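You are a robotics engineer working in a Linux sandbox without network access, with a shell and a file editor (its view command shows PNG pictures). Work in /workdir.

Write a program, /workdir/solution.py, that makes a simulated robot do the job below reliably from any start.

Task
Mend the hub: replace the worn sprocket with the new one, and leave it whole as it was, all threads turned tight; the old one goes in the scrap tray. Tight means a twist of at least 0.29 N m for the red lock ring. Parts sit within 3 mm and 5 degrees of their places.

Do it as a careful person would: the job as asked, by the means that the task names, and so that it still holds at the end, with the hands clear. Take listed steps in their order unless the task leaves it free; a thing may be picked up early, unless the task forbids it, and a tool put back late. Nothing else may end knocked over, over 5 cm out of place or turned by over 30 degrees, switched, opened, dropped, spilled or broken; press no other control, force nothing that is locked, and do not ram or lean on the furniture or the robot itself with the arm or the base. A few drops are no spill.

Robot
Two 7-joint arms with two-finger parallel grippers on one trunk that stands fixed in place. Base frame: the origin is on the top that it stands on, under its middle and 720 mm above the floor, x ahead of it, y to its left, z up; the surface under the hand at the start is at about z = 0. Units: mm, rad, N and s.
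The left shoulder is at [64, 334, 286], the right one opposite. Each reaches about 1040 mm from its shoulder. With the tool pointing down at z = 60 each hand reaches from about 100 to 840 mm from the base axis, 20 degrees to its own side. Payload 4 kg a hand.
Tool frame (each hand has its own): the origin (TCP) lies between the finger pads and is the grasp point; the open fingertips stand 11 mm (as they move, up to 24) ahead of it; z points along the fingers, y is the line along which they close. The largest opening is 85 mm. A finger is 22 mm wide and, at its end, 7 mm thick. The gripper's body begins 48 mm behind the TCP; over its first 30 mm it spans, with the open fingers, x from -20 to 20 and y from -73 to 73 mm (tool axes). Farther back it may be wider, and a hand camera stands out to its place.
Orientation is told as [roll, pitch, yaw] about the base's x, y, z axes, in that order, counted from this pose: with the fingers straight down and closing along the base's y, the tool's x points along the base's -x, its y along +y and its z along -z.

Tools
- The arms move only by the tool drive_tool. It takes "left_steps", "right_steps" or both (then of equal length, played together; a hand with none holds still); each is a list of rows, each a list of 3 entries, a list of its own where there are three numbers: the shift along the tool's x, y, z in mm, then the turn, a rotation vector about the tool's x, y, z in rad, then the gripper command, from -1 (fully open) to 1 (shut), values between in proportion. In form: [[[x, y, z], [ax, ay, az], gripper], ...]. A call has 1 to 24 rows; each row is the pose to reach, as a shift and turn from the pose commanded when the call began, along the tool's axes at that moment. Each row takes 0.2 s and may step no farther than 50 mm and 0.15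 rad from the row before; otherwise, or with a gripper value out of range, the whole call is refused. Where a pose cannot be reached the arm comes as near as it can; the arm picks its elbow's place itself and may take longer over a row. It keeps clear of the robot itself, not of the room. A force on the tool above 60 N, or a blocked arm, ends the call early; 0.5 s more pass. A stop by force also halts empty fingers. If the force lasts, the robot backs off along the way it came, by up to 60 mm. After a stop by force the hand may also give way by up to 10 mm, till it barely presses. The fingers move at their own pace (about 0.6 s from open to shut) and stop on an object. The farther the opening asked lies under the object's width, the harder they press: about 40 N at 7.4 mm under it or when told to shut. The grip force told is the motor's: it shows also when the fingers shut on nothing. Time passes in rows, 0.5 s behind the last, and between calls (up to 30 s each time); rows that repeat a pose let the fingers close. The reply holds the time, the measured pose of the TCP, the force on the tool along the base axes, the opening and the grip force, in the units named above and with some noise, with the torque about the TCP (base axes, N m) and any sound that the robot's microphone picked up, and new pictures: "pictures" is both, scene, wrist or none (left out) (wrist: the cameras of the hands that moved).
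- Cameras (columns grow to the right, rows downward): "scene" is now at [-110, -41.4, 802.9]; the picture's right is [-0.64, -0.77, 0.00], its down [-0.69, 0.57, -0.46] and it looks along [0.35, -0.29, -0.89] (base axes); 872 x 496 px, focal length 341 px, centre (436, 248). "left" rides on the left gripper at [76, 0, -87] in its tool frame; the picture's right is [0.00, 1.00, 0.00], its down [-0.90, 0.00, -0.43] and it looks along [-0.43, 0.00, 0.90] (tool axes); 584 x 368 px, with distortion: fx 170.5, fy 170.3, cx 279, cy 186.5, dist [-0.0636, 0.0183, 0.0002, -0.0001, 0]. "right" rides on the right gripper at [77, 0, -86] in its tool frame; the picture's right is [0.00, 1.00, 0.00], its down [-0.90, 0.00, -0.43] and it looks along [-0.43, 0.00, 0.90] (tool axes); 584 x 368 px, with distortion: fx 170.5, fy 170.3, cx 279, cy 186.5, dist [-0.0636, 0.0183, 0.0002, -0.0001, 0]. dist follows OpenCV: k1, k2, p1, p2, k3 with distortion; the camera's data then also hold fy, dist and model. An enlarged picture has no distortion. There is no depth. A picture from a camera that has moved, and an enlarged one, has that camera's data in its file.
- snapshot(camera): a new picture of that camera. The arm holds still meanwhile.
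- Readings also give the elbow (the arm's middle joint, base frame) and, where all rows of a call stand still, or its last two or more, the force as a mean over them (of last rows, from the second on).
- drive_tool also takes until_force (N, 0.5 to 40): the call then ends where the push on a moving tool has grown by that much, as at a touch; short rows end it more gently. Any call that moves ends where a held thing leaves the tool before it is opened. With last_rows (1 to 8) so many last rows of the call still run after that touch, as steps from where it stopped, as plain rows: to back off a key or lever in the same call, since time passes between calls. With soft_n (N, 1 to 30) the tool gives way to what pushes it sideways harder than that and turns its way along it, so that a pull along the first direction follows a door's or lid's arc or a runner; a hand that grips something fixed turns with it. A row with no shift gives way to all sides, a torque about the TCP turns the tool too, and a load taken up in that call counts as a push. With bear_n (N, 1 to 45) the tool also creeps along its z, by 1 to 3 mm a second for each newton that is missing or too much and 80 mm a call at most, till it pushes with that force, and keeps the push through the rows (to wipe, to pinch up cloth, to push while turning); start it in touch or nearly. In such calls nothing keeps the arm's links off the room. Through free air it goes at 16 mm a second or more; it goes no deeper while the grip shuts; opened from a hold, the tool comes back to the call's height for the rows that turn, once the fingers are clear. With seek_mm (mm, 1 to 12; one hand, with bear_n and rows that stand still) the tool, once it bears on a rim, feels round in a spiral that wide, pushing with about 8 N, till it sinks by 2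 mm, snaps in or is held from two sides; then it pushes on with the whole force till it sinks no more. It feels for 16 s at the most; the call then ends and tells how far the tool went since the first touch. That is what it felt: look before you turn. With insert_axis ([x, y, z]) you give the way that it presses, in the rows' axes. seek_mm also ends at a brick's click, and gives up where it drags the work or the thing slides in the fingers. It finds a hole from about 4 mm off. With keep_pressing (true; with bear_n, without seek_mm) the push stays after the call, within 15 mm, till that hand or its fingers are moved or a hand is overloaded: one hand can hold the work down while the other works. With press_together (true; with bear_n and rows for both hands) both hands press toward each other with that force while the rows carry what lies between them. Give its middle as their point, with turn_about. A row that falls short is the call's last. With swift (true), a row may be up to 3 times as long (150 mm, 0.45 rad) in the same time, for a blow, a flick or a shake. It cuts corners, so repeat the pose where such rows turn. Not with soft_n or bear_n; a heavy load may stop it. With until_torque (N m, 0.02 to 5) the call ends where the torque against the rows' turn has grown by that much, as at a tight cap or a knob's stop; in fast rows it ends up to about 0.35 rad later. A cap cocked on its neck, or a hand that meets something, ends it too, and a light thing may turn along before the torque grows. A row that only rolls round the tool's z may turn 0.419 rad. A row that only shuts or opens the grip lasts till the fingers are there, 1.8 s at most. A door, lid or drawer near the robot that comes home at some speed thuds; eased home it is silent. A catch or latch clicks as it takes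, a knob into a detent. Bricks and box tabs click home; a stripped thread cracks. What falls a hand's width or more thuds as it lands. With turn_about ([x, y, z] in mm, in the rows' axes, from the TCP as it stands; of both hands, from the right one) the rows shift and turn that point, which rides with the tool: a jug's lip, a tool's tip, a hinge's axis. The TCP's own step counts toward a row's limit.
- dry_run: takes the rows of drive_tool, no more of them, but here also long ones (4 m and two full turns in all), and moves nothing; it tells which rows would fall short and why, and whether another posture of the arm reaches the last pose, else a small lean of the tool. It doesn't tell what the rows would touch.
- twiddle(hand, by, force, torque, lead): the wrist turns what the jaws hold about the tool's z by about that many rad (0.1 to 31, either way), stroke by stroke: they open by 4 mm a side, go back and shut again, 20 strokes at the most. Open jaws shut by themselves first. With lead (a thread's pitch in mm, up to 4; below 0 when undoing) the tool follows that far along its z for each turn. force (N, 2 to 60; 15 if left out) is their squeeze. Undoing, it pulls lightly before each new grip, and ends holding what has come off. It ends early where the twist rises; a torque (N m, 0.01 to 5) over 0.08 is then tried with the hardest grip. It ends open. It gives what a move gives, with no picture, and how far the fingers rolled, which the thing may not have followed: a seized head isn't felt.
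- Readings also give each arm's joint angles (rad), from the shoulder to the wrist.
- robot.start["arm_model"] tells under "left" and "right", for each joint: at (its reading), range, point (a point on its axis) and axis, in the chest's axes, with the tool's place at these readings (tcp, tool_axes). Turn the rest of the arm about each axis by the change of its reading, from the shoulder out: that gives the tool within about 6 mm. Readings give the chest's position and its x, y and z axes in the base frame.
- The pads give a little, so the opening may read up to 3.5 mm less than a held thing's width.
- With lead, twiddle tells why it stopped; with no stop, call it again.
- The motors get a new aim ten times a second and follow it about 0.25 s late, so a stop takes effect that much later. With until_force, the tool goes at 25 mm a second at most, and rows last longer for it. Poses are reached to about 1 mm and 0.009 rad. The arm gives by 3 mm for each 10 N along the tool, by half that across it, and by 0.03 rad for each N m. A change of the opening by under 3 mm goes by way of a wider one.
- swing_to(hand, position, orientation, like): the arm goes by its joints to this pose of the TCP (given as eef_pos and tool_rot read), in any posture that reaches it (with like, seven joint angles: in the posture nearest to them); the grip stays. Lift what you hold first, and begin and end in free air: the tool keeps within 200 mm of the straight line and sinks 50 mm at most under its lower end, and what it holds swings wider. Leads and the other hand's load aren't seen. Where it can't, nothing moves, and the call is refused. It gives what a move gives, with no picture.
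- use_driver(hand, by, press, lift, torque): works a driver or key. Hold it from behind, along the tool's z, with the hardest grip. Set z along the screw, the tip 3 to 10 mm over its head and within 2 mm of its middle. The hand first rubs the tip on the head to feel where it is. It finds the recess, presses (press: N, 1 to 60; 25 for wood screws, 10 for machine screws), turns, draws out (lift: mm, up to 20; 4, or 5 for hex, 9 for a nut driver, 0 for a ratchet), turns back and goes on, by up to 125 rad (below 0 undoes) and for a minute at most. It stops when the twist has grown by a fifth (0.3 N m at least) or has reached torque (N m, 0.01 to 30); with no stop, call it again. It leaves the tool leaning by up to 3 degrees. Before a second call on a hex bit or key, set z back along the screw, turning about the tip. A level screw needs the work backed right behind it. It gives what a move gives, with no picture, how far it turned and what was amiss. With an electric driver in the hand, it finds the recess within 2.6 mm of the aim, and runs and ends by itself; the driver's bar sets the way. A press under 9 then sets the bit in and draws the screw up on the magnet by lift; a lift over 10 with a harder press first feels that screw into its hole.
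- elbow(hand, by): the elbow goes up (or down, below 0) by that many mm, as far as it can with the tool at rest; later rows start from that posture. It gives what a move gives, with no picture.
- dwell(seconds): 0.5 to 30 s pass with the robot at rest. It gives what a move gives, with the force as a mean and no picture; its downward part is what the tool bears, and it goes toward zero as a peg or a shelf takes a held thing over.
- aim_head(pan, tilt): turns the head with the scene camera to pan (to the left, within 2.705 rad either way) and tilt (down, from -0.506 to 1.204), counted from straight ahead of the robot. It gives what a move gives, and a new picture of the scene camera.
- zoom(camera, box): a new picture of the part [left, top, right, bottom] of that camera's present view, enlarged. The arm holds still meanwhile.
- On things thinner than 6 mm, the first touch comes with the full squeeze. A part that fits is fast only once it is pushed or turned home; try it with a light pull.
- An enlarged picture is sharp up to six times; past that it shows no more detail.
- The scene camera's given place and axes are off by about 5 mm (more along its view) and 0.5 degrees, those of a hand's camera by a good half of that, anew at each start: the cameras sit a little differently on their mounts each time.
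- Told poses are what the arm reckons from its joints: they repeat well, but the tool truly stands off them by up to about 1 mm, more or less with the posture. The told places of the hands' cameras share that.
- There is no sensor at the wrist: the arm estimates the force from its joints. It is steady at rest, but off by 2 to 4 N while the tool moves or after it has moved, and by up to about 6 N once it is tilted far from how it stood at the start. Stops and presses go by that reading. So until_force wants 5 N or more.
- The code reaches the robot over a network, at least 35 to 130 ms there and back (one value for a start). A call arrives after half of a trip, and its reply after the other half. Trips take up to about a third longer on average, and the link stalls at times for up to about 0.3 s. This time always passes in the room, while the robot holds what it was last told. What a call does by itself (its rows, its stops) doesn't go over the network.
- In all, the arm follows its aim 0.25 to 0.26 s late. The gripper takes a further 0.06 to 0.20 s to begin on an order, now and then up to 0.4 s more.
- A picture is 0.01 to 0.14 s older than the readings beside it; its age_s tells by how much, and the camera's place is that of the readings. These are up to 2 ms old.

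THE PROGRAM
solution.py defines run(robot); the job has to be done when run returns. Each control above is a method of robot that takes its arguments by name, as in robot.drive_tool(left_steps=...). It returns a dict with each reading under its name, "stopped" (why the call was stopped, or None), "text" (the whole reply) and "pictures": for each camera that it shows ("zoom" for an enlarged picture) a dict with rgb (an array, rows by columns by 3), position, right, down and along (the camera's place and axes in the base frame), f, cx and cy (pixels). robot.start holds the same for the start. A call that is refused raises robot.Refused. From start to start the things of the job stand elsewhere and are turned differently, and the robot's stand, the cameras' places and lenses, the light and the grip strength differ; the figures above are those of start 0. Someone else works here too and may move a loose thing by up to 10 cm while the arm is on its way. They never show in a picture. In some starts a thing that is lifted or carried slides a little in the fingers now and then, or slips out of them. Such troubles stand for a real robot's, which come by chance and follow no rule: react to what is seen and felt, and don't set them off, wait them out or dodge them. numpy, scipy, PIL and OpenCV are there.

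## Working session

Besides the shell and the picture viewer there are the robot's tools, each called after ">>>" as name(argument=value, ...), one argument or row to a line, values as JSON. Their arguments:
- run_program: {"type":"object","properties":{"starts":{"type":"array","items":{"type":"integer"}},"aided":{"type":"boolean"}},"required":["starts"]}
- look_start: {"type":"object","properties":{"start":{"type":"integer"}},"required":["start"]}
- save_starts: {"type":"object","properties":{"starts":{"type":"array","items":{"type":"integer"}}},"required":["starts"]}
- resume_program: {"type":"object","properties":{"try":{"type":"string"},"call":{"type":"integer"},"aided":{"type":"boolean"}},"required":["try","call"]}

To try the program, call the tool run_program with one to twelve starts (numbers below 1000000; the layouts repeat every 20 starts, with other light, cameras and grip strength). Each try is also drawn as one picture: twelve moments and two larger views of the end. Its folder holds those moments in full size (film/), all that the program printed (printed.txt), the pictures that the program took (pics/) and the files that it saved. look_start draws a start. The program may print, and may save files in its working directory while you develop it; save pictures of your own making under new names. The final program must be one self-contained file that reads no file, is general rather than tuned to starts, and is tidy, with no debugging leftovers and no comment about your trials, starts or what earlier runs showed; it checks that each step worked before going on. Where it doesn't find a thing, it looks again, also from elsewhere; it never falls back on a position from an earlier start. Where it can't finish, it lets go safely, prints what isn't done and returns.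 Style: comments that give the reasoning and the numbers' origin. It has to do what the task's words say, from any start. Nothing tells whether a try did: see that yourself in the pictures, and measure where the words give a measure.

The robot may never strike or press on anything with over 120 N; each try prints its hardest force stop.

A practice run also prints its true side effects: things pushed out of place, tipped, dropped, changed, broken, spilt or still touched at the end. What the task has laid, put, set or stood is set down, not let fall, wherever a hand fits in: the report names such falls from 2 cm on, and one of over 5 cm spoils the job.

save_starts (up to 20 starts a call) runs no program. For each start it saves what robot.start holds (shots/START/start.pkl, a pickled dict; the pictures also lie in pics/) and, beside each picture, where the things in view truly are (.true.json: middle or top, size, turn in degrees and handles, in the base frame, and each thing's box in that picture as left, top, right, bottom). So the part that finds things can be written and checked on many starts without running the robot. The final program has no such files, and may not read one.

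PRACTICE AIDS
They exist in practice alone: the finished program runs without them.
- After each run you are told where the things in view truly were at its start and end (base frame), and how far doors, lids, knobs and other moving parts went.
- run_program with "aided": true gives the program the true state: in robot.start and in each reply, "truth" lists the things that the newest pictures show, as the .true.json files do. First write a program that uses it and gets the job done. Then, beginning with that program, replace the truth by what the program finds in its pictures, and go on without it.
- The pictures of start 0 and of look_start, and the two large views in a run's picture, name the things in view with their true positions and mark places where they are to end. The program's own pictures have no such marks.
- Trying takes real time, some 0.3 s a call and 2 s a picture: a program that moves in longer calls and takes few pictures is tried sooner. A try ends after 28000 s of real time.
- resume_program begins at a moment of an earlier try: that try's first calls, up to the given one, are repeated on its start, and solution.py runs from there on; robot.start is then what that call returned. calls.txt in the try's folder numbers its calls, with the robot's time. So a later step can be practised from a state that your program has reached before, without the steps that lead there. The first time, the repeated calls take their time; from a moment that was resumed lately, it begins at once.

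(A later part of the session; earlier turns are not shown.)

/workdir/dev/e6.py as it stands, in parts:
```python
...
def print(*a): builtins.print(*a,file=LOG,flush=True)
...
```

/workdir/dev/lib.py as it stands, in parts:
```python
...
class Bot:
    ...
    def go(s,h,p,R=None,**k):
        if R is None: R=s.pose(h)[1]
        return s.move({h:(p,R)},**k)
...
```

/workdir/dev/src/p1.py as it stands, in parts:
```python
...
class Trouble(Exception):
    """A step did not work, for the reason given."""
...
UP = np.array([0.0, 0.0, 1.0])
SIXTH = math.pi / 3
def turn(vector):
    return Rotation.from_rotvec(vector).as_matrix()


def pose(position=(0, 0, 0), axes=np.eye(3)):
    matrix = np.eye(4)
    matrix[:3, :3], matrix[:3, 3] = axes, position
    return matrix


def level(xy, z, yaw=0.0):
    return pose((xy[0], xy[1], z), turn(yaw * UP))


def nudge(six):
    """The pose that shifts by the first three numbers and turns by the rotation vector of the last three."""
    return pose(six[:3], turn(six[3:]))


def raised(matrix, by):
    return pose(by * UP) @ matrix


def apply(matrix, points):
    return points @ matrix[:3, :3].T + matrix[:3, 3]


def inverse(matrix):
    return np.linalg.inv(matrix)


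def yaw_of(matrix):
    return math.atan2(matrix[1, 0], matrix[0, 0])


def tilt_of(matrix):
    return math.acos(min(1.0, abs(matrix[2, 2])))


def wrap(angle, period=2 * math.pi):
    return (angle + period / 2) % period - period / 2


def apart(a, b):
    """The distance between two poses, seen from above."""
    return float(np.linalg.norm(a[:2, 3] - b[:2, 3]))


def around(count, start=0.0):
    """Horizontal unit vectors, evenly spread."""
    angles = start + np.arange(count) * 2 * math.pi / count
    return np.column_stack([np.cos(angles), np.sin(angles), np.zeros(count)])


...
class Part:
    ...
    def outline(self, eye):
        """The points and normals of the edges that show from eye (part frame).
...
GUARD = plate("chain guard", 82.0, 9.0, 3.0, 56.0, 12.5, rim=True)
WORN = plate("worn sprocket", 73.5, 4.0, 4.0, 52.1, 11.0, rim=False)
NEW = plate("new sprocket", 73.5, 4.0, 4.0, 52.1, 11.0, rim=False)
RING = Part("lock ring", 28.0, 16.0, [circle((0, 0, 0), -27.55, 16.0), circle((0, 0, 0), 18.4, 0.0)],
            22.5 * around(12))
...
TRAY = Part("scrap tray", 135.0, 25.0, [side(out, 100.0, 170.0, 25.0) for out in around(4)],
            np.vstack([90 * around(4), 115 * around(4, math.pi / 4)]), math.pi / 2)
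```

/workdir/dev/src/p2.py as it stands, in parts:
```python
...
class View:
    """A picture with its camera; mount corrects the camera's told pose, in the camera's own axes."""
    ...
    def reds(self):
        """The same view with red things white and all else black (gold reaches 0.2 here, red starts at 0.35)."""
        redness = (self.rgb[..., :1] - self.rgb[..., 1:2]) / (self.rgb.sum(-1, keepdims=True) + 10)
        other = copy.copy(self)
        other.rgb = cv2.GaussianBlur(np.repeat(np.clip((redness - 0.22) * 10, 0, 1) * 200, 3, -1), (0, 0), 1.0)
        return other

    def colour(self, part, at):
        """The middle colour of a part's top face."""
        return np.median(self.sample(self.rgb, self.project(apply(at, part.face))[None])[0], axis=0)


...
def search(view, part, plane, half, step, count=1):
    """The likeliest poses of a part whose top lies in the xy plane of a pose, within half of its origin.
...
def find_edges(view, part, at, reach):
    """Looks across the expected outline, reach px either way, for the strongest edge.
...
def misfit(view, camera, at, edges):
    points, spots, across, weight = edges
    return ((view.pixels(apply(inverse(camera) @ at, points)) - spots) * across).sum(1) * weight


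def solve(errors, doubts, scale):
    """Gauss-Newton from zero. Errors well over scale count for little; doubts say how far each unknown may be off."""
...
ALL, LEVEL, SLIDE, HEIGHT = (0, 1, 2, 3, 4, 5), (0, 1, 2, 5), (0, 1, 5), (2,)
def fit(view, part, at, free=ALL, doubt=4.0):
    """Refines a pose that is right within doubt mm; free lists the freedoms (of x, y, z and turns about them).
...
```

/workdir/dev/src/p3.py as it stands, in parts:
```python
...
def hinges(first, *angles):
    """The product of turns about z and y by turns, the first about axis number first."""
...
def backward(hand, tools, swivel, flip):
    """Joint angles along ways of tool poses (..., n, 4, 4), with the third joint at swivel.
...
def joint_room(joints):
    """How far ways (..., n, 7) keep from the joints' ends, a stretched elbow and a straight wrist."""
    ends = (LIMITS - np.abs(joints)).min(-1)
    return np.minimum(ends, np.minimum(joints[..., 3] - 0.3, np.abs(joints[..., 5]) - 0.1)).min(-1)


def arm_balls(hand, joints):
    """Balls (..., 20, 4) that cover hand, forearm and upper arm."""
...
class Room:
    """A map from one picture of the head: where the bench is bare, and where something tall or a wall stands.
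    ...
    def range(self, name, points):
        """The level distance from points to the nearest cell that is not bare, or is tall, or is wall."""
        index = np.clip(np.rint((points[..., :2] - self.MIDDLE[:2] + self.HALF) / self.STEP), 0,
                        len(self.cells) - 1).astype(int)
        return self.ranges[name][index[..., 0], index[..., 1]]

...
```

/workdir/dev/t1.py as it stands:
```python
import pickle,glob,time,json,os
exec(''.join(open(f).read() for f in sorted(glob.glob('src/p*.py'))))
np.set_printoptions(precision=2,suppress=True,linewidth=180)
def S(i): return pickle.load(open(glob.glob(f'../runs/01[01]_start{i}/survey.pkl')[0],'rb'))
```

```bash
cd /workdir/dev; python - <<'EOF'
s=open('src/p2.py').read()
s+='''

def aligned(at, like, part):
    """Of the poses that look the same as at, the one that is turned most like the given one."""
    offset = yaw_of(inverse(at) @ like)
    return at @ level((0, 0), 0, offset - wrap(offset, part.period) if part.period else offset)


def has_colour(view, part, at):
    """Tells the parts apart where their shapes do not: (R - B) / (R + B) is 0.7 on gold and 0.25 on brown."""
    red, green, blue = view.colour(part, at)
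    if part in (RING, TRAY):
        return red - green > 0.2 * (red + green + blue)
    return (red - blue > 0.45 * (red + blue)) == (part is NEW)


def best_fit(view, part, guesses, free, doubt=4.0):
    """The best of the fits from several guesses that has the part's colour, and its share of the outline."""
    fits = [fit(view, part, guess, free, doubt) for guess in guesses]
    return max(((at, share * has_colour(view, part, at)) for at, share in fits), key=lambda found: found[1])


def fit_mount(views, part, fits, at):
    """The camera's true pose on its mount and a level part's place, from views at several rolls of the hand.

    An error of the mount turns with the hand and the part does not, which tells the two apart;
    the part's known height gives the error along the view.
    """
    edges = [find_edges(view, part, aligned(found, at, part), 2.0) for view, found in zip(views, fits)]
    mount, slide = np.eye(4), np.eye(6)[list(SLIDE)]
    for scale in (30.0, 3.0, 1.0):
        x = solve(lambda x: np.concatenate([misfit(view, view.told @ mount @ nudge(x[:6]), at @ nudge(x[6:] @ slide), seen)
                                            for view, seen in zip(views, edges)]),
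                  [3, 3, 3, 0.003, 0.003, 0.001, 20, 20, 0.1], scale)
        mount, at = mount @ nudge(x[:6]), at @ nudge(x[6:] @ slide)
    return mount, at
'''
open('src/p2.py','w').write(s)
EOF
cat > src/p4.py <<'EOF'


# ---------------------------------------------------------------------------------------------- planning

# Heights of the parts' tops where they belong: the stack on the hub, the new sprocket on its rest, the tray.
ON_HUB = {WORN: 62.0, NEW: 62.0, GUARD: 71.0, RING: 87.0}
AXLE_TOP, AXLE_SHOULDER = 83.0, 81.0
ON_REST, TRAY_FLOOR = 23.0, 4.0
PITCH, THREAD = 1.5, 6.0    # of the ring's thread: its lead in one turn, and its length
STROKE = 4.4                # of the wrist's 6.1 rad of roll; the rest is room to spare
DOWN = np.diag([-1.0, 1.0, -1.0])


def finger_reach(opening):
    """How far the fingertips stand ahead of the TCP: they swing on 57.5 mm links, 11 mm ahead when open."""
    return math.sqrt(57.5 ** 2 - (opening / 2 - 5.5) ** 2) - 33.0


def grip_width(part):
    """The opening at which the fingers meet the part."""
    return 56.0 if part is RING else part.hole_circle * math.sqrt(3) - 2 * part.hole + 2.4


def grips(part):
    """The tool poses, in the part's frame, in which it can be gripped.

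    The ring is taken from above by its rim, the fingertips 3 mm short of what it lies on.
    A plate is wider than the gripper opens. The hand leans by 45 degrees, puts the lower corner of each
    finger 5 mm deep into one of two big holes that lie 120 degrees apart, and squeezes the web between
    them. That line passes close to the plate's middle, and the camera looks straight down on the bore.
    """
    if part is RING:
        return [level((0, 0), 0, n * SIXTH / 2) @ pose(7.0 * UP, DOWN) for n in range(12)]
    axes = turn([0, -math.pi / 4, 0]) @ turn(math.pi * UP) @ DOWN
    corner = np.array([-part.hole_circle / 2, 0, -5.2])
    grip = pose(corner + axes @ [11.0, 0, -finger_reach(grip_width(part))], axes)
    return [level((0, 0), 0, n * SIXTH) @ grip for n in range(6)]


def rolled(tool, angles):
    return np.array([tool @ nudge([0, 0, 0, 0, 0, angle]) for angle in angles])


class Planner:
    """Knows where things are, and rates ways of the hands by their room to the joints' ends and to obstacles."""
    SWIVELS = (0.0, 0.5, -0.5, 1.0, -1.0)

    def __init__(self):
        self.room = None
        self.hub = None         # the guard's pose as it was found on the hub
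        self.at = {}            # the last seen pose of each part and of the tray
        self.joints = {}        # the posture of each arm while it waits
        self.failed = []        # (hand, tool pose) of what did not work

    def on_hub(self, part):
        return apart(self.at[part], self.hub) < 8 and tilt_of(self.at[part]) < 0.25

    def posts(self, but=()):
        """Upright cylinders (x, y, radius, top) around the things on the bench."""
        plates = any(self.on_hub(part) for part in (WORN, NEW, GUARD) if part not in but)
        posts = [[*self.hub[:2, 3], 82.0 if plates else 45.0, AXLE_TOP], [*self.hub[:2, 3], 100.0, 22.0]]
        posts += [[*at[:2, 3], part.radius, at[2, 3] + part.radius * math.sin(tilt_of(at))]
                  for part, at in self.at.items() if part not in but]
        return np.array(posts)

    def clearance(self, hand, joints):
        """The least gap of an arm along ways of joint angles (..., n, 7)."""
        other = HANDS[hand == "left"]
        balls, posts = arm_balls(hand, joints), self.posts()
        aside = np.linalg.norm(balls[..., None, :2] - posts[:, :2], axis=-1) - posts[:, 2]
        over = np.hypot(np.maximum(aside, 0), np.maximum(balls[..., 2:3] - posts[:, 3], 0)).min(-1) - balls[..., 3]
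        body = gap(balls, np.vstack([MAST_BALLS, COLUMN_BALLS[other], arm_balls(other, self.joints[other])]))
        # The things on the bench are known to a few mm, so less room will do there.
        least = np.minimum(np.minimum(self.room.gap(balls), body), over * 3).min(-1)
        return np.minimum(least, gap(balls[..., :13, :], COLUMN_BALLS[hand]).min(-1)).min(-1)

    def rate(self, hand, tools, swivel, flip):
        """The cost of ways of tool poses (..., n, 4, 4): 0 with room to spare, infinite where they don't go."""
        joints = backward(hand, tools, swivel, flip)
        spare, clear = joint_room(joints), self.clearance(hand, joints)
        cost = (1 - np.minimum(spare / 0.4, 1)) ** 2 + 2 * (1 - np.minimum(clear / 60, 1)) ** 2
        for failed_hand, tool in self.failed:
            if failed_hand == hand:
                same = (np.abs(tools - tool)[..., :3, :] < [0.25, 0.25, 0.25, 40]).all((-1, -2))
                cost = cost + 0.6 * same.any(-1)
        return np.where((spare > 0.02) & (clear > 5), cost, np.inf)

    def options(self, tools, handicaps):
        """All (cost, hand, number of the way, swivel, flip) for ways of tool poses, the cheapest first."""
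        found = [(cost + 0.15 * abs(swivel) + 0.05 * (flip < 0) + handicap, hand, n, swivel, flip)
                 for hand, handicap in handicaps.items() for swivel in self.SWIVELS for flip in (1, -1)
                 for n, cost in enumerate(self.rate(hand, tools, swivel, flip)) if cost < np.inf]
        return sorted(found)

    def spots(self, part):
        """Places to put a part by, on bare bench and away from the other things, with a cost each."""
        cells, posts = self.room.cells[::2, ::2].reshape(-1, 3), self.posts(but=[part])
        free = (np.linalg.norm(cells[:, None, :2] - posts[:, :2], axis=-1) - posts[:, 2]).min(1)
        free = np.minimum(free, self.room.range("bare", cells)) - max(part.radius, 55.0)
        costs = np.linalg.norm(cells[:, :2] - self.hub[:2, 3], axis=1) / 400 + (1 - np.minimum(free / 50, 1))
        found = []
        for n in np.argsort(costs):
            if free[n] > 12 and all(np.linalg.norm(cells[n] - cell) > 70 for cell, _ in found):
                found.append((cells[n], costs[n]))
                if len(found) == 14:
                    break
        return found

    def goals(self, part, place):
        """The poses in which a part may be put on the "hub", in the "tray" or on the "bench", and their costs."""
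        if place == "hub":
            count = 12 if part is RING else 6
            top = ON_HUB[part] + THREAD * (part is RING)
            # Any sixth of a turn fits the pins; the guard goes back as it was if the arm allows it.
            return (np.array([level(self.hub[:2, 3], top, yaw_of(self.hub) + n * 2 * math.pi / count)
                              for n in range(count)]), 1.5 * (np.arange(count) > 0) * (part is GUARD))
        spots = self.spots(part) if place == "bench" else [(self.at[TRAY][:2, 3], 0.0)]
        if not spots:
            raise Trouble(f"there is no bare bench for the {part.name}")
        top = part.height + TRAY_FLOOR * (place == "tray")
        return (np.array([level(xy, top, n * SIXTH / 3) for xy, _ in spots for n in range(18)]),
                np.repeat([cost for _, cost in spots], 18))

    def carries(self, part, start, goals):
        """Ways of a part from start to each goal (goals, 14, 4, 4) and their costs.

        They run straight and level, and as low as the things on the way allow, so that a slip is a short fall.
        """
        shares, posts = np.linspace(0, 1, 12), self.posts(but=[part])
        moves = goals[:, :2, 3] - start[:2, 3]
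        turns = wrap(np.arctan2(goals[:, 1, 0], goals[:, 0, 0]) - yaw_of(start))
        xy = start[:2, 3] + shares[:, None] * moves[:, None]
        near = np.linalg.norm(xy[..., None, :] - posts[:, :2], axis=-1) < posts[:, 2] + part.radius + 25
        need = np.maximum((near * posts[:, 3]).max(-1), TRAY.height) + 15 + part.height
        spans = np.abs(shares - shares[:, None]) * np.linalg.norm(moves, axis=1)[:, None, None]
        ways = np.tile(np.eye(4), xy.shape[:2] + (1, 1))
        ways[..., :3, :3] = hinges(2, yaw_of(start) + np.outer(turns, shares))
        ways[..., :2, 3], ways[..., 2, 3] = xy, (need[:, None] - 1.5 * spans).max(-1)
        balls = np.insert(apply_all(ways, part.radius * around(10)), 3, 0.0, axis=-1)
        clear = np.minimum(self.room.gap(balls), gap(balls, np.vstack([MAST_BALLS, *COLUMN_BALLS.values()])))
        # Where the part lies and where it belongs there is room for it, however tight.
        clear = clear[:, 1:-1].min((1, 2))
        costs = np.where(clear > 5, (1 - np.minimum(clear / 40, 1)) ** 2 + 0.15 * np.abs(turns), np.inf)
        return np.concatenate([np.tile(start, (len(goals), 1, 1, 1)), ways, goals[:, None]], 1), costs

    def plan_take(self, part, place, handicaps):
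        """The hand, grip, swivel and flip with which a part is best taken, given where it is to go."""
        start, holds = self.at[part], grips(part)
        goals, goal_costs = self.goals(part, place)
        ways, way_costs = self.carries(part, start, goals)
        tools = np.array([[start @ grip, raised(start @ grip, 60)] for grip in holds])
        best = (np.inf,)
        for cost, hand, n, swivel, flip in self.options(tools, handicaps)[:24 if place == "bench" else None]:
            if cost + goal_costs.min() < best[0]:
                total = self.rate(hand, ways @ holds[n], swivel, flip) + goal_costs + way_costs
                best = min(best, (total.min() + cost, hand, n, swivel, flip))
        if best[0] == np.inf:
            raise Trouble(f"no hand can bring the {part.name} to the {place}")
        return best[1], holds[best[2]], best[3], best[4]
EOF
python - <<'EOF'
s=open('/workdir/dev/src/p1.py').read()
s=s.replace('''def apply(matrix, points):
    return points @ matrix[:3, :3].T + matrix[:3, 3]
''','''def apply(matrix, points):
    """Points moved by a pose, or a list of points moved by each of many poses."""
    shift = matrix[:3, 3] if matrix.ndim == 2 else matrix[..., None, :3, 3]
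    return points @ np.swapaxes(matrix[..., :3, :3], -1, -2) + shift
''')
open('/workdir/dev/src/p1.py','w').write(s)
s=open('/workdir/dev/src/p4.py').read().replace('apply_all','apply'); open('/workdir/dev/src/p4.py','w').write(s)
EOF
cat > t9.py <<'EOF'
from t2 import *
import sys
def setup(i):
    s=S(i); st=s['state']; v=View(s['survey']['pictures']['scene'])
    H=search(v,GUARD,level((450,0),71),650,2.5)[0]; N=search(v,NEW,level((450,0),23),650,2.5)[0]
    r=v.reds(); Y=search(r,TRAY,level((450,0),25),650,4)[0]; Y,q=fit(r,TRAY,Y,SLIDE,8)
    P=Planner(); P.hub=H; P.at={GUARD:H,WORN:raised(H,-9),RING:raised(H,16),NEW:N,TRAY:Y}; P.joints={h:np.array(st[h+'_joint angles']) for h in HANDS}
    known=np.vstack([arm_balls(h,P.joints[h]) for h in HANDS]+[MAST_BALLS,*COLUMN_BALLS.values(),[*H[:2,3],40,100],[*N[:2,3],15,80],[*Y[:2,3],12,130]])
    P.room=Room(v,H,known); return P
def sim(P,part,place,hc):
    t0=time.time()
    try: hand,grip,sw,fl=P.plan_take(part,place,hc)
    except Trouble as e: return 'FAIL '+part.name,None
    g,gc=P.goals(part,place); w,wc=P.carries(part,P.at[part],g); r=P.rate(hand,w@grip,sw,fl); k=np.argmin(r+gc+wc)
    q=backward(hand,w[k]@grip,sw,fl); d=lambda T:round(math.degrees(math.atan2(T[1,2],T[0,2])))
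    o='%s %s%s %.1f%s j%.2f c%d'%(part.name[:2],hand[0].upper(),'' if part is RING else '%d>%d'%(d(P.at[part]@grip),d(g[k]@grip)),sw,'+-'[fl<0],joint_room(q),P.clearance(hand,q))+(' @%d'%apart(g[k],P.hub) if place=='bench' else '')
    if time.time()-t0>2: o+=' T%d'%(time.time()-t0)
    P.at[part]=g[k]; return o,hand
if __name__=='__main__':
  assert np.allclose(grips(GUARD)[0][:3,2],[.7071,0,-.7071],atol=1e-3) and grips(GUARD)[0][2,0]>0
  for i in range(20,40):
    P=setup(i); hc={h:0 for h in HANDS}
    o=P.options(np.array([rolled(P.at[RING]@g,np.linspace(0,-STROKE,9)) for g in grips(RING)]),hc)
    out=['stroke %s %.2f'%(o[0][1][0],o[0][0]) if o else 'NOSTROKE']
    for part,place in((RING,'bench'),(GUARD,'bench'),(WORN,'tray'),(NEW,'hub'),(GUARD,'hub'),(RING,'hub')):
        t,hand=sim(P,part,place,hc); out.append(t); hc={h:0.3*(h!=hand) for h in HANDS}
    print(i,' | '.join(out),flush=True)
EOF
time python t9.py
```

```text
20 stroke l 0.00 | lo L 0.0+ j0.46 c116 @222 | ch L-150>-140 0.0- j0.34 c51 @321 | wo R150>120 -0.5+ j0.46 c27 | ne R170>-150 -0.5+ j0.35 c61 | ch L-140>-150 -0.5+ j0.56 c51 | lo L 0.0+ j0.46 c116
21 stroke l 0.00 | lo L 0.0+ j0.41 c92 @210 | ch L-60>-60 0.0+ j0.53 c51 @277 | wo L60>60 0.0- j0.59 c27 | ne L-40>-60 0.0+ j0.47 c84 | ch L-60>-60 0.0+ j0.53 c51 | lo L 0.0+ j0.41 c92
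22 stroke l 0.00 | lo L 0.0+ j0.45 c63 @231 | ch R-90>-40 0.5+ j0.40 c51 @402 | wo R150>140 -0.5+ j0.38 c22 | ne L-135>-90 0.0- j0.07 c81 | ch R-40>-90 0.5+ j0.40 c51 | lo L 0.0+ j0.45 c63
23 stroke r 0.00 | lo R 0.0+ j0.58 c51 @208 T2 | ch R150>100 0.0+ j0.41 c51 @342 | wo R150>140 0.0- j0.45 c27 | ne R0>-30 -0.5- j0.53 c41 | ch R100>150 0.0+ j0.41 c51 | lo R 0.0+ j0.60 c51
24 stroke l 0.00 | lo R 0.0+ j0.55 c60 @210 | ch R-30>60 -0.5- j0.47 c51 @354 | wo L30>-20 0.0+ j0.36 c27 | ne L85>90 0.5+ j0.37 c37 | ch R60>-30 -0.5- j0.47 c51 | lo R 0.0+ j0.55 c60
25 stroke l 0.75 | lo L 0.0+ j0.08 c55 @385 | ch L-135>-40 -0.5+ j0.41 c51 @458 | wo R45>120 -0.5- j0.25 c27 | ne L-95>-135 -0.5+ j0.42 c75 | ch L-40>-135 -0.5+ j0.41 c51 | lo L 0.0+ j0.09 c55
26 stroke l 0.00 | lo L 0.0+ j0.41 c93 @210 | ch L-60>-60 0.0+ j0.43 c51 @297 | wo L60>60 0.0- j0.59 c27 | ne L-15>0 -1.0+ j0.33 c47 | ch L-60>-60 0.0+ j0.43 c51 | lo L 0.0+ j0.41 c93
27 stroke l 0.00 | lo L 0.0+ j0.44 c109 @210 | ch L-120>-120 0.0- j0.38 c51 @251 | wo R0>-20 0.0+ j0.37 c27 | ne R-20>0 0.0+ j0.50 c50 | ch L-120>-120 0.0- j0.38 c51 | lo L 0.0+ j0.44 c109
28 stroke l 0.00 | lo L 0.0+ j0.43 c117 @219 | ch L-150>-160 -0.5+ j0.48 c44 @346 | wo R150>120 -0.5+ j0.47 c22 | ne R-175>-150 -0.5+ j0.34 c41 | ch L-160>-150 -0.5+ j0.48 c44 | lo L 0.0+ j0.43 c117
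29 stroke l 0.00 | lo L 0.0+ j0.40 c90 @207 | ch L-60>-60 0.0- j0.40 c51 @321 | wo L-60>-120 0.0- j0.40 c27 | ne L-85>-120 0.0+ j0.60 c84 | ch L-60>-60 0.0- j0.40 c51 | lo L 0.0+ j0.40 c90
30 stroke l 0.00 | lo L 0.0+ j0.41 c95 @205 | ch L-60>-60 0.0+ j0.34 c51 @302 | wo L60>60 0.0- j0.53 c27 | ne L-35>-60 0.5+ j0.39 c84 | ch L-60>-60 0.0+ j0.34 c51 | lo L 0.0+ j0.41 c95
31 stroke l 0.00 | lo L 0.0+ j0.49 c109 @205 | ch L-60>-60 0.0+ j0.47 c51 @279 | wo L60>60 0.0+ j0.33 c27 | ne L30>0 0.0- j0.40 c56 | ch L-60>-60 0.0+ j0.47 c51 | lo L 0.0+ j0.49 c109
32 stroke l 0.00 | lo L 0.0+ j0.42 c67 @224 | ch R-90>-40 0.5+ j0.29 c51 @412 | FAIL worn sprocket | ne L-165>-90 0.0- j0.13 c27 | ch R-40>-90 0.5+ j0.29 c51 | lo L 0.0+ j0.42 c67
33 stroke l 0.00 | lo L 0.0+ j0.40 c91 @209 | ch L-60>-60 0.0+ j0.37 c51 @293 | wo R0>0 0.0+ j0.39 c27 | ne L-30>-60 0.5+ j0.41 c72 | ch L-60>-60 0.0+ j0.37 c51 | lo L 0.0+ j0.40 c128
34 stroke l 0.00 | lo L 0.0+ j0.51 c46 @212 | ch R-90>-20 0.5+ j0.48 c51 @406 | FAIL worn sprocket | ne R-5>-90 -0.5- j0.42 c27 | ch R-20>-90 0.5+ j0.48 c51 | lo L 0.0+ j0.51 c46
35 stroke l 0.00 | lo L 0.0+ j0.52 c46 @206 | ch R-90>-80 -0.5- j0.20 c51 @514 | FAIL worn sprocket | ne R45>-90 -0.5- j0.28 c26 | ch R-80>-90 0.0- j0.18 c51 | lo L 0.0+ j0.52 c46
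36 stroke l 0.00 | lo L 0.0+ j0.49 c108 @205 | ch L-60>-60 0.0+ j0.51 c51 @293 | wo L-120>-100 0.0- j0.37 c27 | ne L-15>0 -0.5+ j0.38 c64 | ch L-60>-60 0.0+ j0.51 c51 | lo L 0.0+ j0.49 c108
37 stroke l 0.12 | lo L 0.0+ j0.41 c74 @208 | ch L0>0 -0.5+ j0.33 c51 @375 | wo L-60>-100 0.0- j0.35 c27 | ne L-90>-120 0.0+ j0.31 c84 | ch L0>0 -0.5+ j0.33 c51 | lo L 0.0+ j0.41 c74
38 stroke l 0.00 | lo L -0.5+ j0.39 c79 @226 | ch L90>80 0.5+ j0.19 c46 @347 | wo L30>-20 -0.5- j0.52 c6 | ne L135>90 0.5+ j0.15 c44 | ch L80>90 0.5+ j0.19 c46 | lo L -0.5+ j0.39 c79
39 stroke l 0.00 | lo L 0.0+ j0.53 c40 @221 | ch R-90>-20 0.5+ j0.32 c51 @443 | FAIL worn sprocket | ne R5>-90 -0.5- j0.41 c27 | ch R-20>-90 0.5+ j0.32 c51 | lo L 0.0+ j0.53 c40
real	0m56.288s
user	0m53.296s
sys	0m1.991s
```

```bash
cd /workdir; ls; ls dev dev/src; wc dev/src/*; cat dev/src/p1.py
```

```text
dev
pics
runs
shots
solution.py
start0
dev:
e1.py
e2.py
e3.py
e4.py
e5.py
e6.py
e7.py
k0.py
k1.py
kin.py
lib.py
mk.sh
mounts.pkl
src
t1.py
t2.py
t3.py
t3f.py
t4.py
t5.py
t6.py
t7.py
t8.py
t9.py
u.py
view.py

dev/src:
p1.py
p2.py
p3.py
p4.py
  142   796  5634 dev/src/p1.py
  175  1272  9224 dev/src/p2.py
  142  1106  7832 dev/src/p3.py
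  159  1325  9297 dev/src/p4.py
  618  4499 31987 total
"""Mend the hub: ring off, guard off, worn sprocket to the tray, new sprocket on, guard on, ring tight.

The head camera finds the parts and the free room; the hand cameras measure each part just before it is
gripped, while it is held and after it is let go. Units are mm, rad, N and N m. A pose is a 4 x 4 matrix
in the base frame, and the bench top is z = 0.
"""
import copy
import itertools
import math

import cv2
import numpy as np
from scipy import ndimage
from scipy.spatial.transform import Rotation


class Trouble(Exception):
    """A step did not work, for the reason given."""


# ---------------------------------------------------------------------------------------------- geometry

UP = np.array([0.0, 0.0, 1.0])
SIXTH = math.pi / 3


def turn(vector):
    return Rotation.from_rotvec(vector).as_matrix()


def pose(position=(0, 0, 0), axes=np.eye(3)):
    matrix = np.eye(4)
    matrix[:3, :3], matrix[:3, 3] = axes, position
    return matrix


def level(xy, z, yaw=0.0):
    return pose((xy[0], xy[1], z), turn(yaw * UP))


def nudge(six):
    """The pose that shifts by the first three numbers and turns by the rotation vector of the last three."""
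    return pose(six[:3], turn(six[3:]))


def raised(matrix, by):
    return pose(by * UP) @ matrix


def apply(matrix, points):
    """Points moved by a pose, or a list of points moved by each of many poses."""
    shift = matrix[:3, 3] if matrix.ndim == 2 else matrix[..., None, :3, 3]
    return points @ np.swapaxes(matrix[..., :3, :3], -1, -2) + shift


def inverse(matrix):
    return np.linalg.inv(matrix)


def yaw_of(matrix):
    return math.atan2(matrix[1, 0], matrix[0, 0])


def tilt_of(matrix):
    return math.acos(min(1.0, abs(matrix[2, 2])))


def wrap(angle, period=2 * math.pi):
    return (angle + period / 2) % period - period / 2


def apart(a, b):
    """The distance between two poses, seen from above."""
    return float(np.linalg.norm(a[:2, 3] - b[:2, 3]))


def around(count, start=0.0):
    """Horizontal unit vectors, evenly spread."""
    angles = start + np.arange(count) * 2 * math.pi / count
    return np.column_stack([np.cos(angles), np.sin(angles), np.zeros(count)])


# ------------------------------------------------------------------------------------------------- parts

def circle(middle, radius, wall):
    """The edge of a hole (radius above 0) or a rim (below 0): points, normals, wall height, curvature."""
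    out = around(max(12, int(min(abs(radius), 40) * 3.5)))
    return np.asarray(middle) + abs(radius) * out, -np.sign(radius) * out, wall, max(1 / radius, 0.0)


def side(out, distance, length, wall):
    """A straight outer edge, told like a circle."""
    points = distance * out + np.outer(np.linspace(-length / 2, length / 2, 40), np.cross(UP, out))
    return points, np.tile(out, (len(points), 1)), wall, 0.0


class Part:
    """A flat part as the cameras see it. Its origin is the middle of its top; normals point off the material."""

    def __init__(self, name, radius, height, edges, face, period=0.0):
        self.name, self.radius, self.height = name, radius, height
        self.face = face        # points on the top, for its colour
        self.period = period    # the turn after which it looks the same; 0 for a round part
        self.points, self.normals = (np.vstack([edge[i] for edge in edges]) for i in (0, 1))
        self.walls, self.bends = (np.concatenate([np.full(len(edge[0]), edge[i]) for edge in edges])
                                  for i in (2, 3))

    def outline(self, eye):
        """The points and normals of the edges that show from eye (part frame).

        A wall that faces away shows its upper edge. One that faces the eye shows its lower edge, unless the
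        near side of a narrow hole hides that, and its upper edge too where the two lie 2.5 mm apart.
        """
        ray = eye - self.points
        slant = ray[:, :2] * (self.walls / (ray[:, 2] + self.walls))[:, None]
        facing = (slant * self.normals[:, :2]).sum(1)
        lower = (facing > 0) & ((slant ** 2).sum(1) * self.bends < 1.6 * facing)
        upper = (facing <= 0) | (facing > 2.5)
        return (np.vstack([self.points[upper], (self.points - np.outer(self.walls, UP))[lower]]),
                np.vstack([self.normals[upper], self.normals[lower]]))


def plate(name, radius, height, sheet, hole_circle, hole, rim):
    """Six big holes (the first on the x axis), six pin holes between them, and the bore."""
    edges = [circle((0, 0, 0), 20.35, height)] + ([circle((0, 0, 0), -radius, sheet)] if rim else [])
    edges += [circle(hole_circle * out, hole, sheet) for out in around(6)]
    edges += [circle(31.0 * out, 4.4, height) for out in around(6, SIXTH / 2)]
    face = np.vstack([28 * around(6), 45 * around(6, SIXTH / 2), 60 * around(6, SIXTH / 2)])
    part = Part(name, radius, height, edges, face, SIXTH)
    part.hole_circle, part.hole = hole_circle, hole
    return part


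# Sizes as measured on the parts. A sprocket's teeth make no circle, so only its holes are fitted.
GUARD = plate("chain guard", 82.0, 9.0, 3.0, 56.0, 12.5, rim=True)
WORN = plate("worn sprocket", 73.5, 4.0, 4.0, 52.1, 11.0, rim=False)
NEW = plate("new sprocket", 73.5, 4.0, 4.0, 52.1, 11.0, rim=False)
RING = Part("lock ring", 28.0, 16.0, [circle((0, 0, 0), -27.55, 16.0), circle((0, 0, 0), 18.4, 0.0)],
            22.5 * around(12))
AXLE = Part("axle", 18.0, 10.0, [circle((0, 0, 0), -18.0, 10.0)], 8 * around(6))
TRAY = Part("scrap tray", 135.0, 25.0, [side(out, 100.0, 170.0, 25.0) for out in around(4)],
            np.vstack([90 * around(4), 115 * around(4, math.pi / 4)]), math.pi / 2)
```

```bash
cd /workdir; cat dev/src/p2.py
```

```text
# ------------------------------------------------------------------------------------------------ vision

class View:
    """A picture with its camera; mount corrects the camera's told pose, in the camera's own axes."""

    def __init__(self, picture, mount=np.eye(4)):
        axes = np.column_stack([picture[key] for key in ("right", "down", "along")])
        self.told = pose(picture["position"], Rotation.from_matrix(axes).as_matrix())
        self.pose = self.told @ mount
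        self.focal = np.array([picture["f"], picture.get("fy") or picture["f"]])
        self.centre = np.array([picture["cx"], picture["cy"]])
        self.radial = picture["dist"][:2] if picture.get("dist") is not None else (0.0, 0.0)
        self.size = np.array(picture["rgb"].shape[1::-1])
        self.rgb = cv2.GaussianBlur(np.asarray(picture["rgb"], np.float32), (0, 0), 0.7)

    def pixels(self, local):
        """Pixel places of points given in the camera's axes; what lies behind it falls outside."""
        flat = local[..., :2] / np.maximum(local[..., 2:], 1.0)
        r2 = np.minimum((flat ** 2).sum(-1, keepdims=True), 4.0)
        spots = flat * (1 + r2 * (self.radial[0] + r2 * self.radial[1])) * self.focal + self.centre
        return np.where(local[..., 2:] > 1.0, spots, -1.0)

    def project(self, points):
        return self.pixels(apply(inverse(self.pose), points))

    def inside(self, spots):
        return ((spots > 2) & (spots < self.size - 2)).all(-1)

    def sample(self, image, spots):
        spots = np.clip(spots, -2, 2000).astype(np.float32) - 0.5
        return cv2.remap(image, spots, None, cv2.INTER_LINEAR, borderMode=cv2.BORDER_REPLICATE)

    def reds(self):
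        """The same view with red things white and all else black (gold reaches 0.2 here, red starts at 0.35)."""
        redness = (self.rgb[..., :1] - self.rgb[..., 1:2]) / (self.rgb.sum(-1, keepdims=True) + 10)
        other = copy.copy(self)
        other.rgb = cv2.GaussianBlur(np.repeat(np.clip((redness - 0.22) * 10, 0, 1) * 200, 3, -1), (0, 0), 1.0)
        return other

    def colour(self, part, at):
        """The middle colour of a part's top face."""
        return np.median(self.sample(self.rgb, self.project(apply(at, part.face))[None])[0], axis=0)


def grid(half, step):
    """Points of a square about the origin; the first index runs along x, the second along y."""
    ticks = np.arange(-half, half + step / 2, step)
    x, y = np.meshgrid(ticks, ticks, indexing="ij")
    return np.stack([x, y, np.zeros_like(x)], -1)


def search(view, part, plane, half, step, count=1):
    """The likeliest poses of a part whose top lies in the xy plane of a pose, within half of its origin.

    The picture is laid flat on that plane, and the directions of its edges are matched with the part's.
    Angles are doubled, so it does not matter which side of an edge is the brighter.
    """
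    reach = int(part.radius / step) + 2
    points = grid(half + reach * step, step)
    spots = view.project(apply(plane, points))
    # In logarithms an edge is as strong in shadow as in light; the offset keeps dark grain down.
    flat = cv2.GaussianBlur(np.log(view.sample(view.rgb, spots) + 25), (0, 0), 0.7)
    gx, gy = np.gradient(flat, axis=(0, 1))
    field = ((gx + 1j * gy) ** 2).sum(-1) / ((gx ** 2 + gy ** 2).sum(-1) + 0.03 ** 2) * view.inside(spots)
    yaws = np.arange(0, part.period, math.radians(5)) if part.period else [0.0]
    scores = []
    for yaw in yaws:
        cells = np.rint(part.points @ turn(yaw * UP).T / step).astype(int)[:, :2] + reach
        kernel = np.zeros((2 * reach + 1,) * 2, complex)
        np.add.at(kernel, tuple(cells.T), ((part.normals @ [1, 1j, 0]) * np.exp(1j * yaw)) ** 2)
        scores.append(sum(cv2.filter2D(np.float32(take(field)), -1, np.float32(take(kernel)))
                          for take in (np.real, np.imag)))
    scores = np.array(scores)[:, reach:-reach, reach:-reach]
    best, points = scores.max(0), points[reach:-reach, reach:-reach]
    peaks = np.argwhere(best == ndimage.maximum_filter(best, reach))
    peaks = peaks[np.argsort(-best[tuple(peaks.T)])[:count]]
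    return [plane @ level(points[i, j], 0, yaws[scores[:, i, j].argmax()]) for i, j in peaks]


def find_edges(view, part, at, reach):
    """Looks across the expected outline, reach px either way, for the strongest edge.

    Gives the outline's points (part frame), the edges' pixels, the normals there, and a weight each.
    """
    points, normals = part.outline(apply(inverse(at), view.pose[:3, 3]))
    spots = view.project(apply(at, points))
    along = view.project(apply(at, points + 0.5 * np.cross(UP, normals))) - spots
    across = along[:, ::-1] * [1, -1] / np.maximum(np.linalg.norm(along, axis=1, keepdims=True), 1e-9)
    offsets = np.arange(-reach - 1, reach + 1.25, 0.5)
    profile = view.sample(view.rgb, spots[:, None] + offsets[:, None] * across[:, None])
    change = profile[:, 2:] - profile[:, :-2]
    slope = np.linalg.norm(change, axis=-1)
    strength = np.linalg.norm(change / (profile[:, 1:-1] + 25), axis=-1)[:, 1:-1]
    crest = (slope[:, 1:-1] >= slope[:, 2:]) & (slope[:, 1:-1] > slope[:, :-2])
    merit = crest * np.minimum(strength, 0.3) * np.exp(-(offsets[2:-2] / reach) ** 2)
    rows, k = np.arange(len(points)), merit.argmax(1)
    before, peak, after = (slope[rows, k + i] for i in range(3))
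    offset = offsets[k + 2] + 0.25 * np.clip((before - after) / (before - 2 * peak + after - 1e-6), -1, 1)
    # A change of 3 % a pixel is the grain of the picture; from 8 % on it is a plain edge.
    weight = np.clip(((crest * strength)[rows, k] - 0.03) / 0.05, 0, 1) * view.inside(spots)
    return points, spots + offset[:, None] * across, across, weight


def misfit(view, camera, at, edges):
    points, spots, across, weight = edges
    return ((view.pixels(apply(inverse(camera) @ at, points)) - spots) * across).sum(1) * weight


def solve(errors, doubts, scale):
    """Gauss-Newton from zero. Errors well over scale count for little; doubts say how far each unknown may be off."""
    doubts = np.asarray(doubts, float)
    x = np.zeros(len(doubts))
    base = errors(x)
    slopes = np.column_stack([(errors(step) - base) * 100 for step in np.diag(doubts / 100)])
    for _ in range(12):
        weights = 1 / (1 + ((base + slopes @ x) / scale) ** 2) ** 2
        x = np.linalg.solve(slopes.T * weights @ slopes + np.eye(len(x)), -slopes.T * weights @ base)
    return x * doubts


ALL, LEVEL, SLIDE, HEIGHT = (0, 1, 2, 3, 4, 5), (0, 1, 2, 5), (0, 1, 5), (2,)


def fit(view, part, at, free=ALL, doubt=4.0):
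    """Refines a pose that is right within doubt mm; free lists the freedoms (of x, y, z and turns about them).

    Gives the pose and the share of the outline that lies on an edge of the picture.
    """
    axes = np.eye(6)[[i for i in free if i != 5 or part.period]]
    px_per_mm = view.focal[0] / np.linalg.norm(at[:3, 3] - view.pose[:3, 3])
    for reach in np.ceil(np.geomspace(max(doubt * px_per_mm, 2), 1.99, 7)):
        edges = find_edges(view, part, at, reach)
        at = at @ nudge(solve(lambda x: misfit(view, view.pose, at @ nudge(x @ axes), edges),
                              axes @ [5, 5, 5, 0.1, 0.1, 0.1], reach / 2) @ axes)
    edges = find_edges(view, part, at, 3.0)
    on_edge = np.abs(misfit(view, view.pose, at, edges)) < 1.0 * edges[3]
    return at, float((edges[3] * on_edge).mean())


def aligned(at, like, part):
    """Of the poses that look the same as at, the one that is turned most like the given one."""
    offset = yaw_of(inverse(at) @ like)
    return at @ level((0, 0), 0, offset - wrap(offset, part.period) if part.period else offset)


def has_colour(view, part, at):
    """Tells the parts apart where their shapes do not: (R - B) / (R + B) is 0.7 on gold and 0.25 on brown."""
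    red, green, blue = view.colour(part, at)
    if part in (RING, TRAY):
        return red - green > 0.2 * (red + green + blue)
    return (red - blue > 0.45 * (red + blue)) == (part is NEW)


def best_fit(view, part, guesses, free, doubt=4.0):
    """The best of the fits from several guesses that has the part's colour, and its share of the outline."""
    fits = [fit(view, part, guess, free, doubt) for guess in guesses]
    return max(((at, share * has_colour(view, part, at)) for at, share in fits), key=lambda found: found[1])


def fit_mount(views, part, fits, at):
    """The camera's true pose on its mount and a level part's place, from views at several rolls of the hand.

    An error of the mount turns with the hand and the part does not, which tells the two apart;
    the part's known height gives the error along the view.
    """
    edges = [find_edges(view, part, aligned(found, at, part), 2.0) for view, found in zip(views, fits)]
    mount, slide = np.eye(4), np.eye(6)[list(SLIDE)]
    for scale in (30.0, 3.0, 1.0):
        x = solve(lambda x: np.concatenate([misfit(view, view.told @ mount @ nudge(x[:6]), at @ nudge(x[6:] @ slide), seen)
                                            for view, seen in zip(views, edges)]),
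                  [3, 3, 3, 0.003, 0.003, 0.001, 20, 20, 0.1], scale)
        mount, at = mount @ nudge(x[:6]), at @ nudge(x[6:] @ slide)
    return mount, at
```

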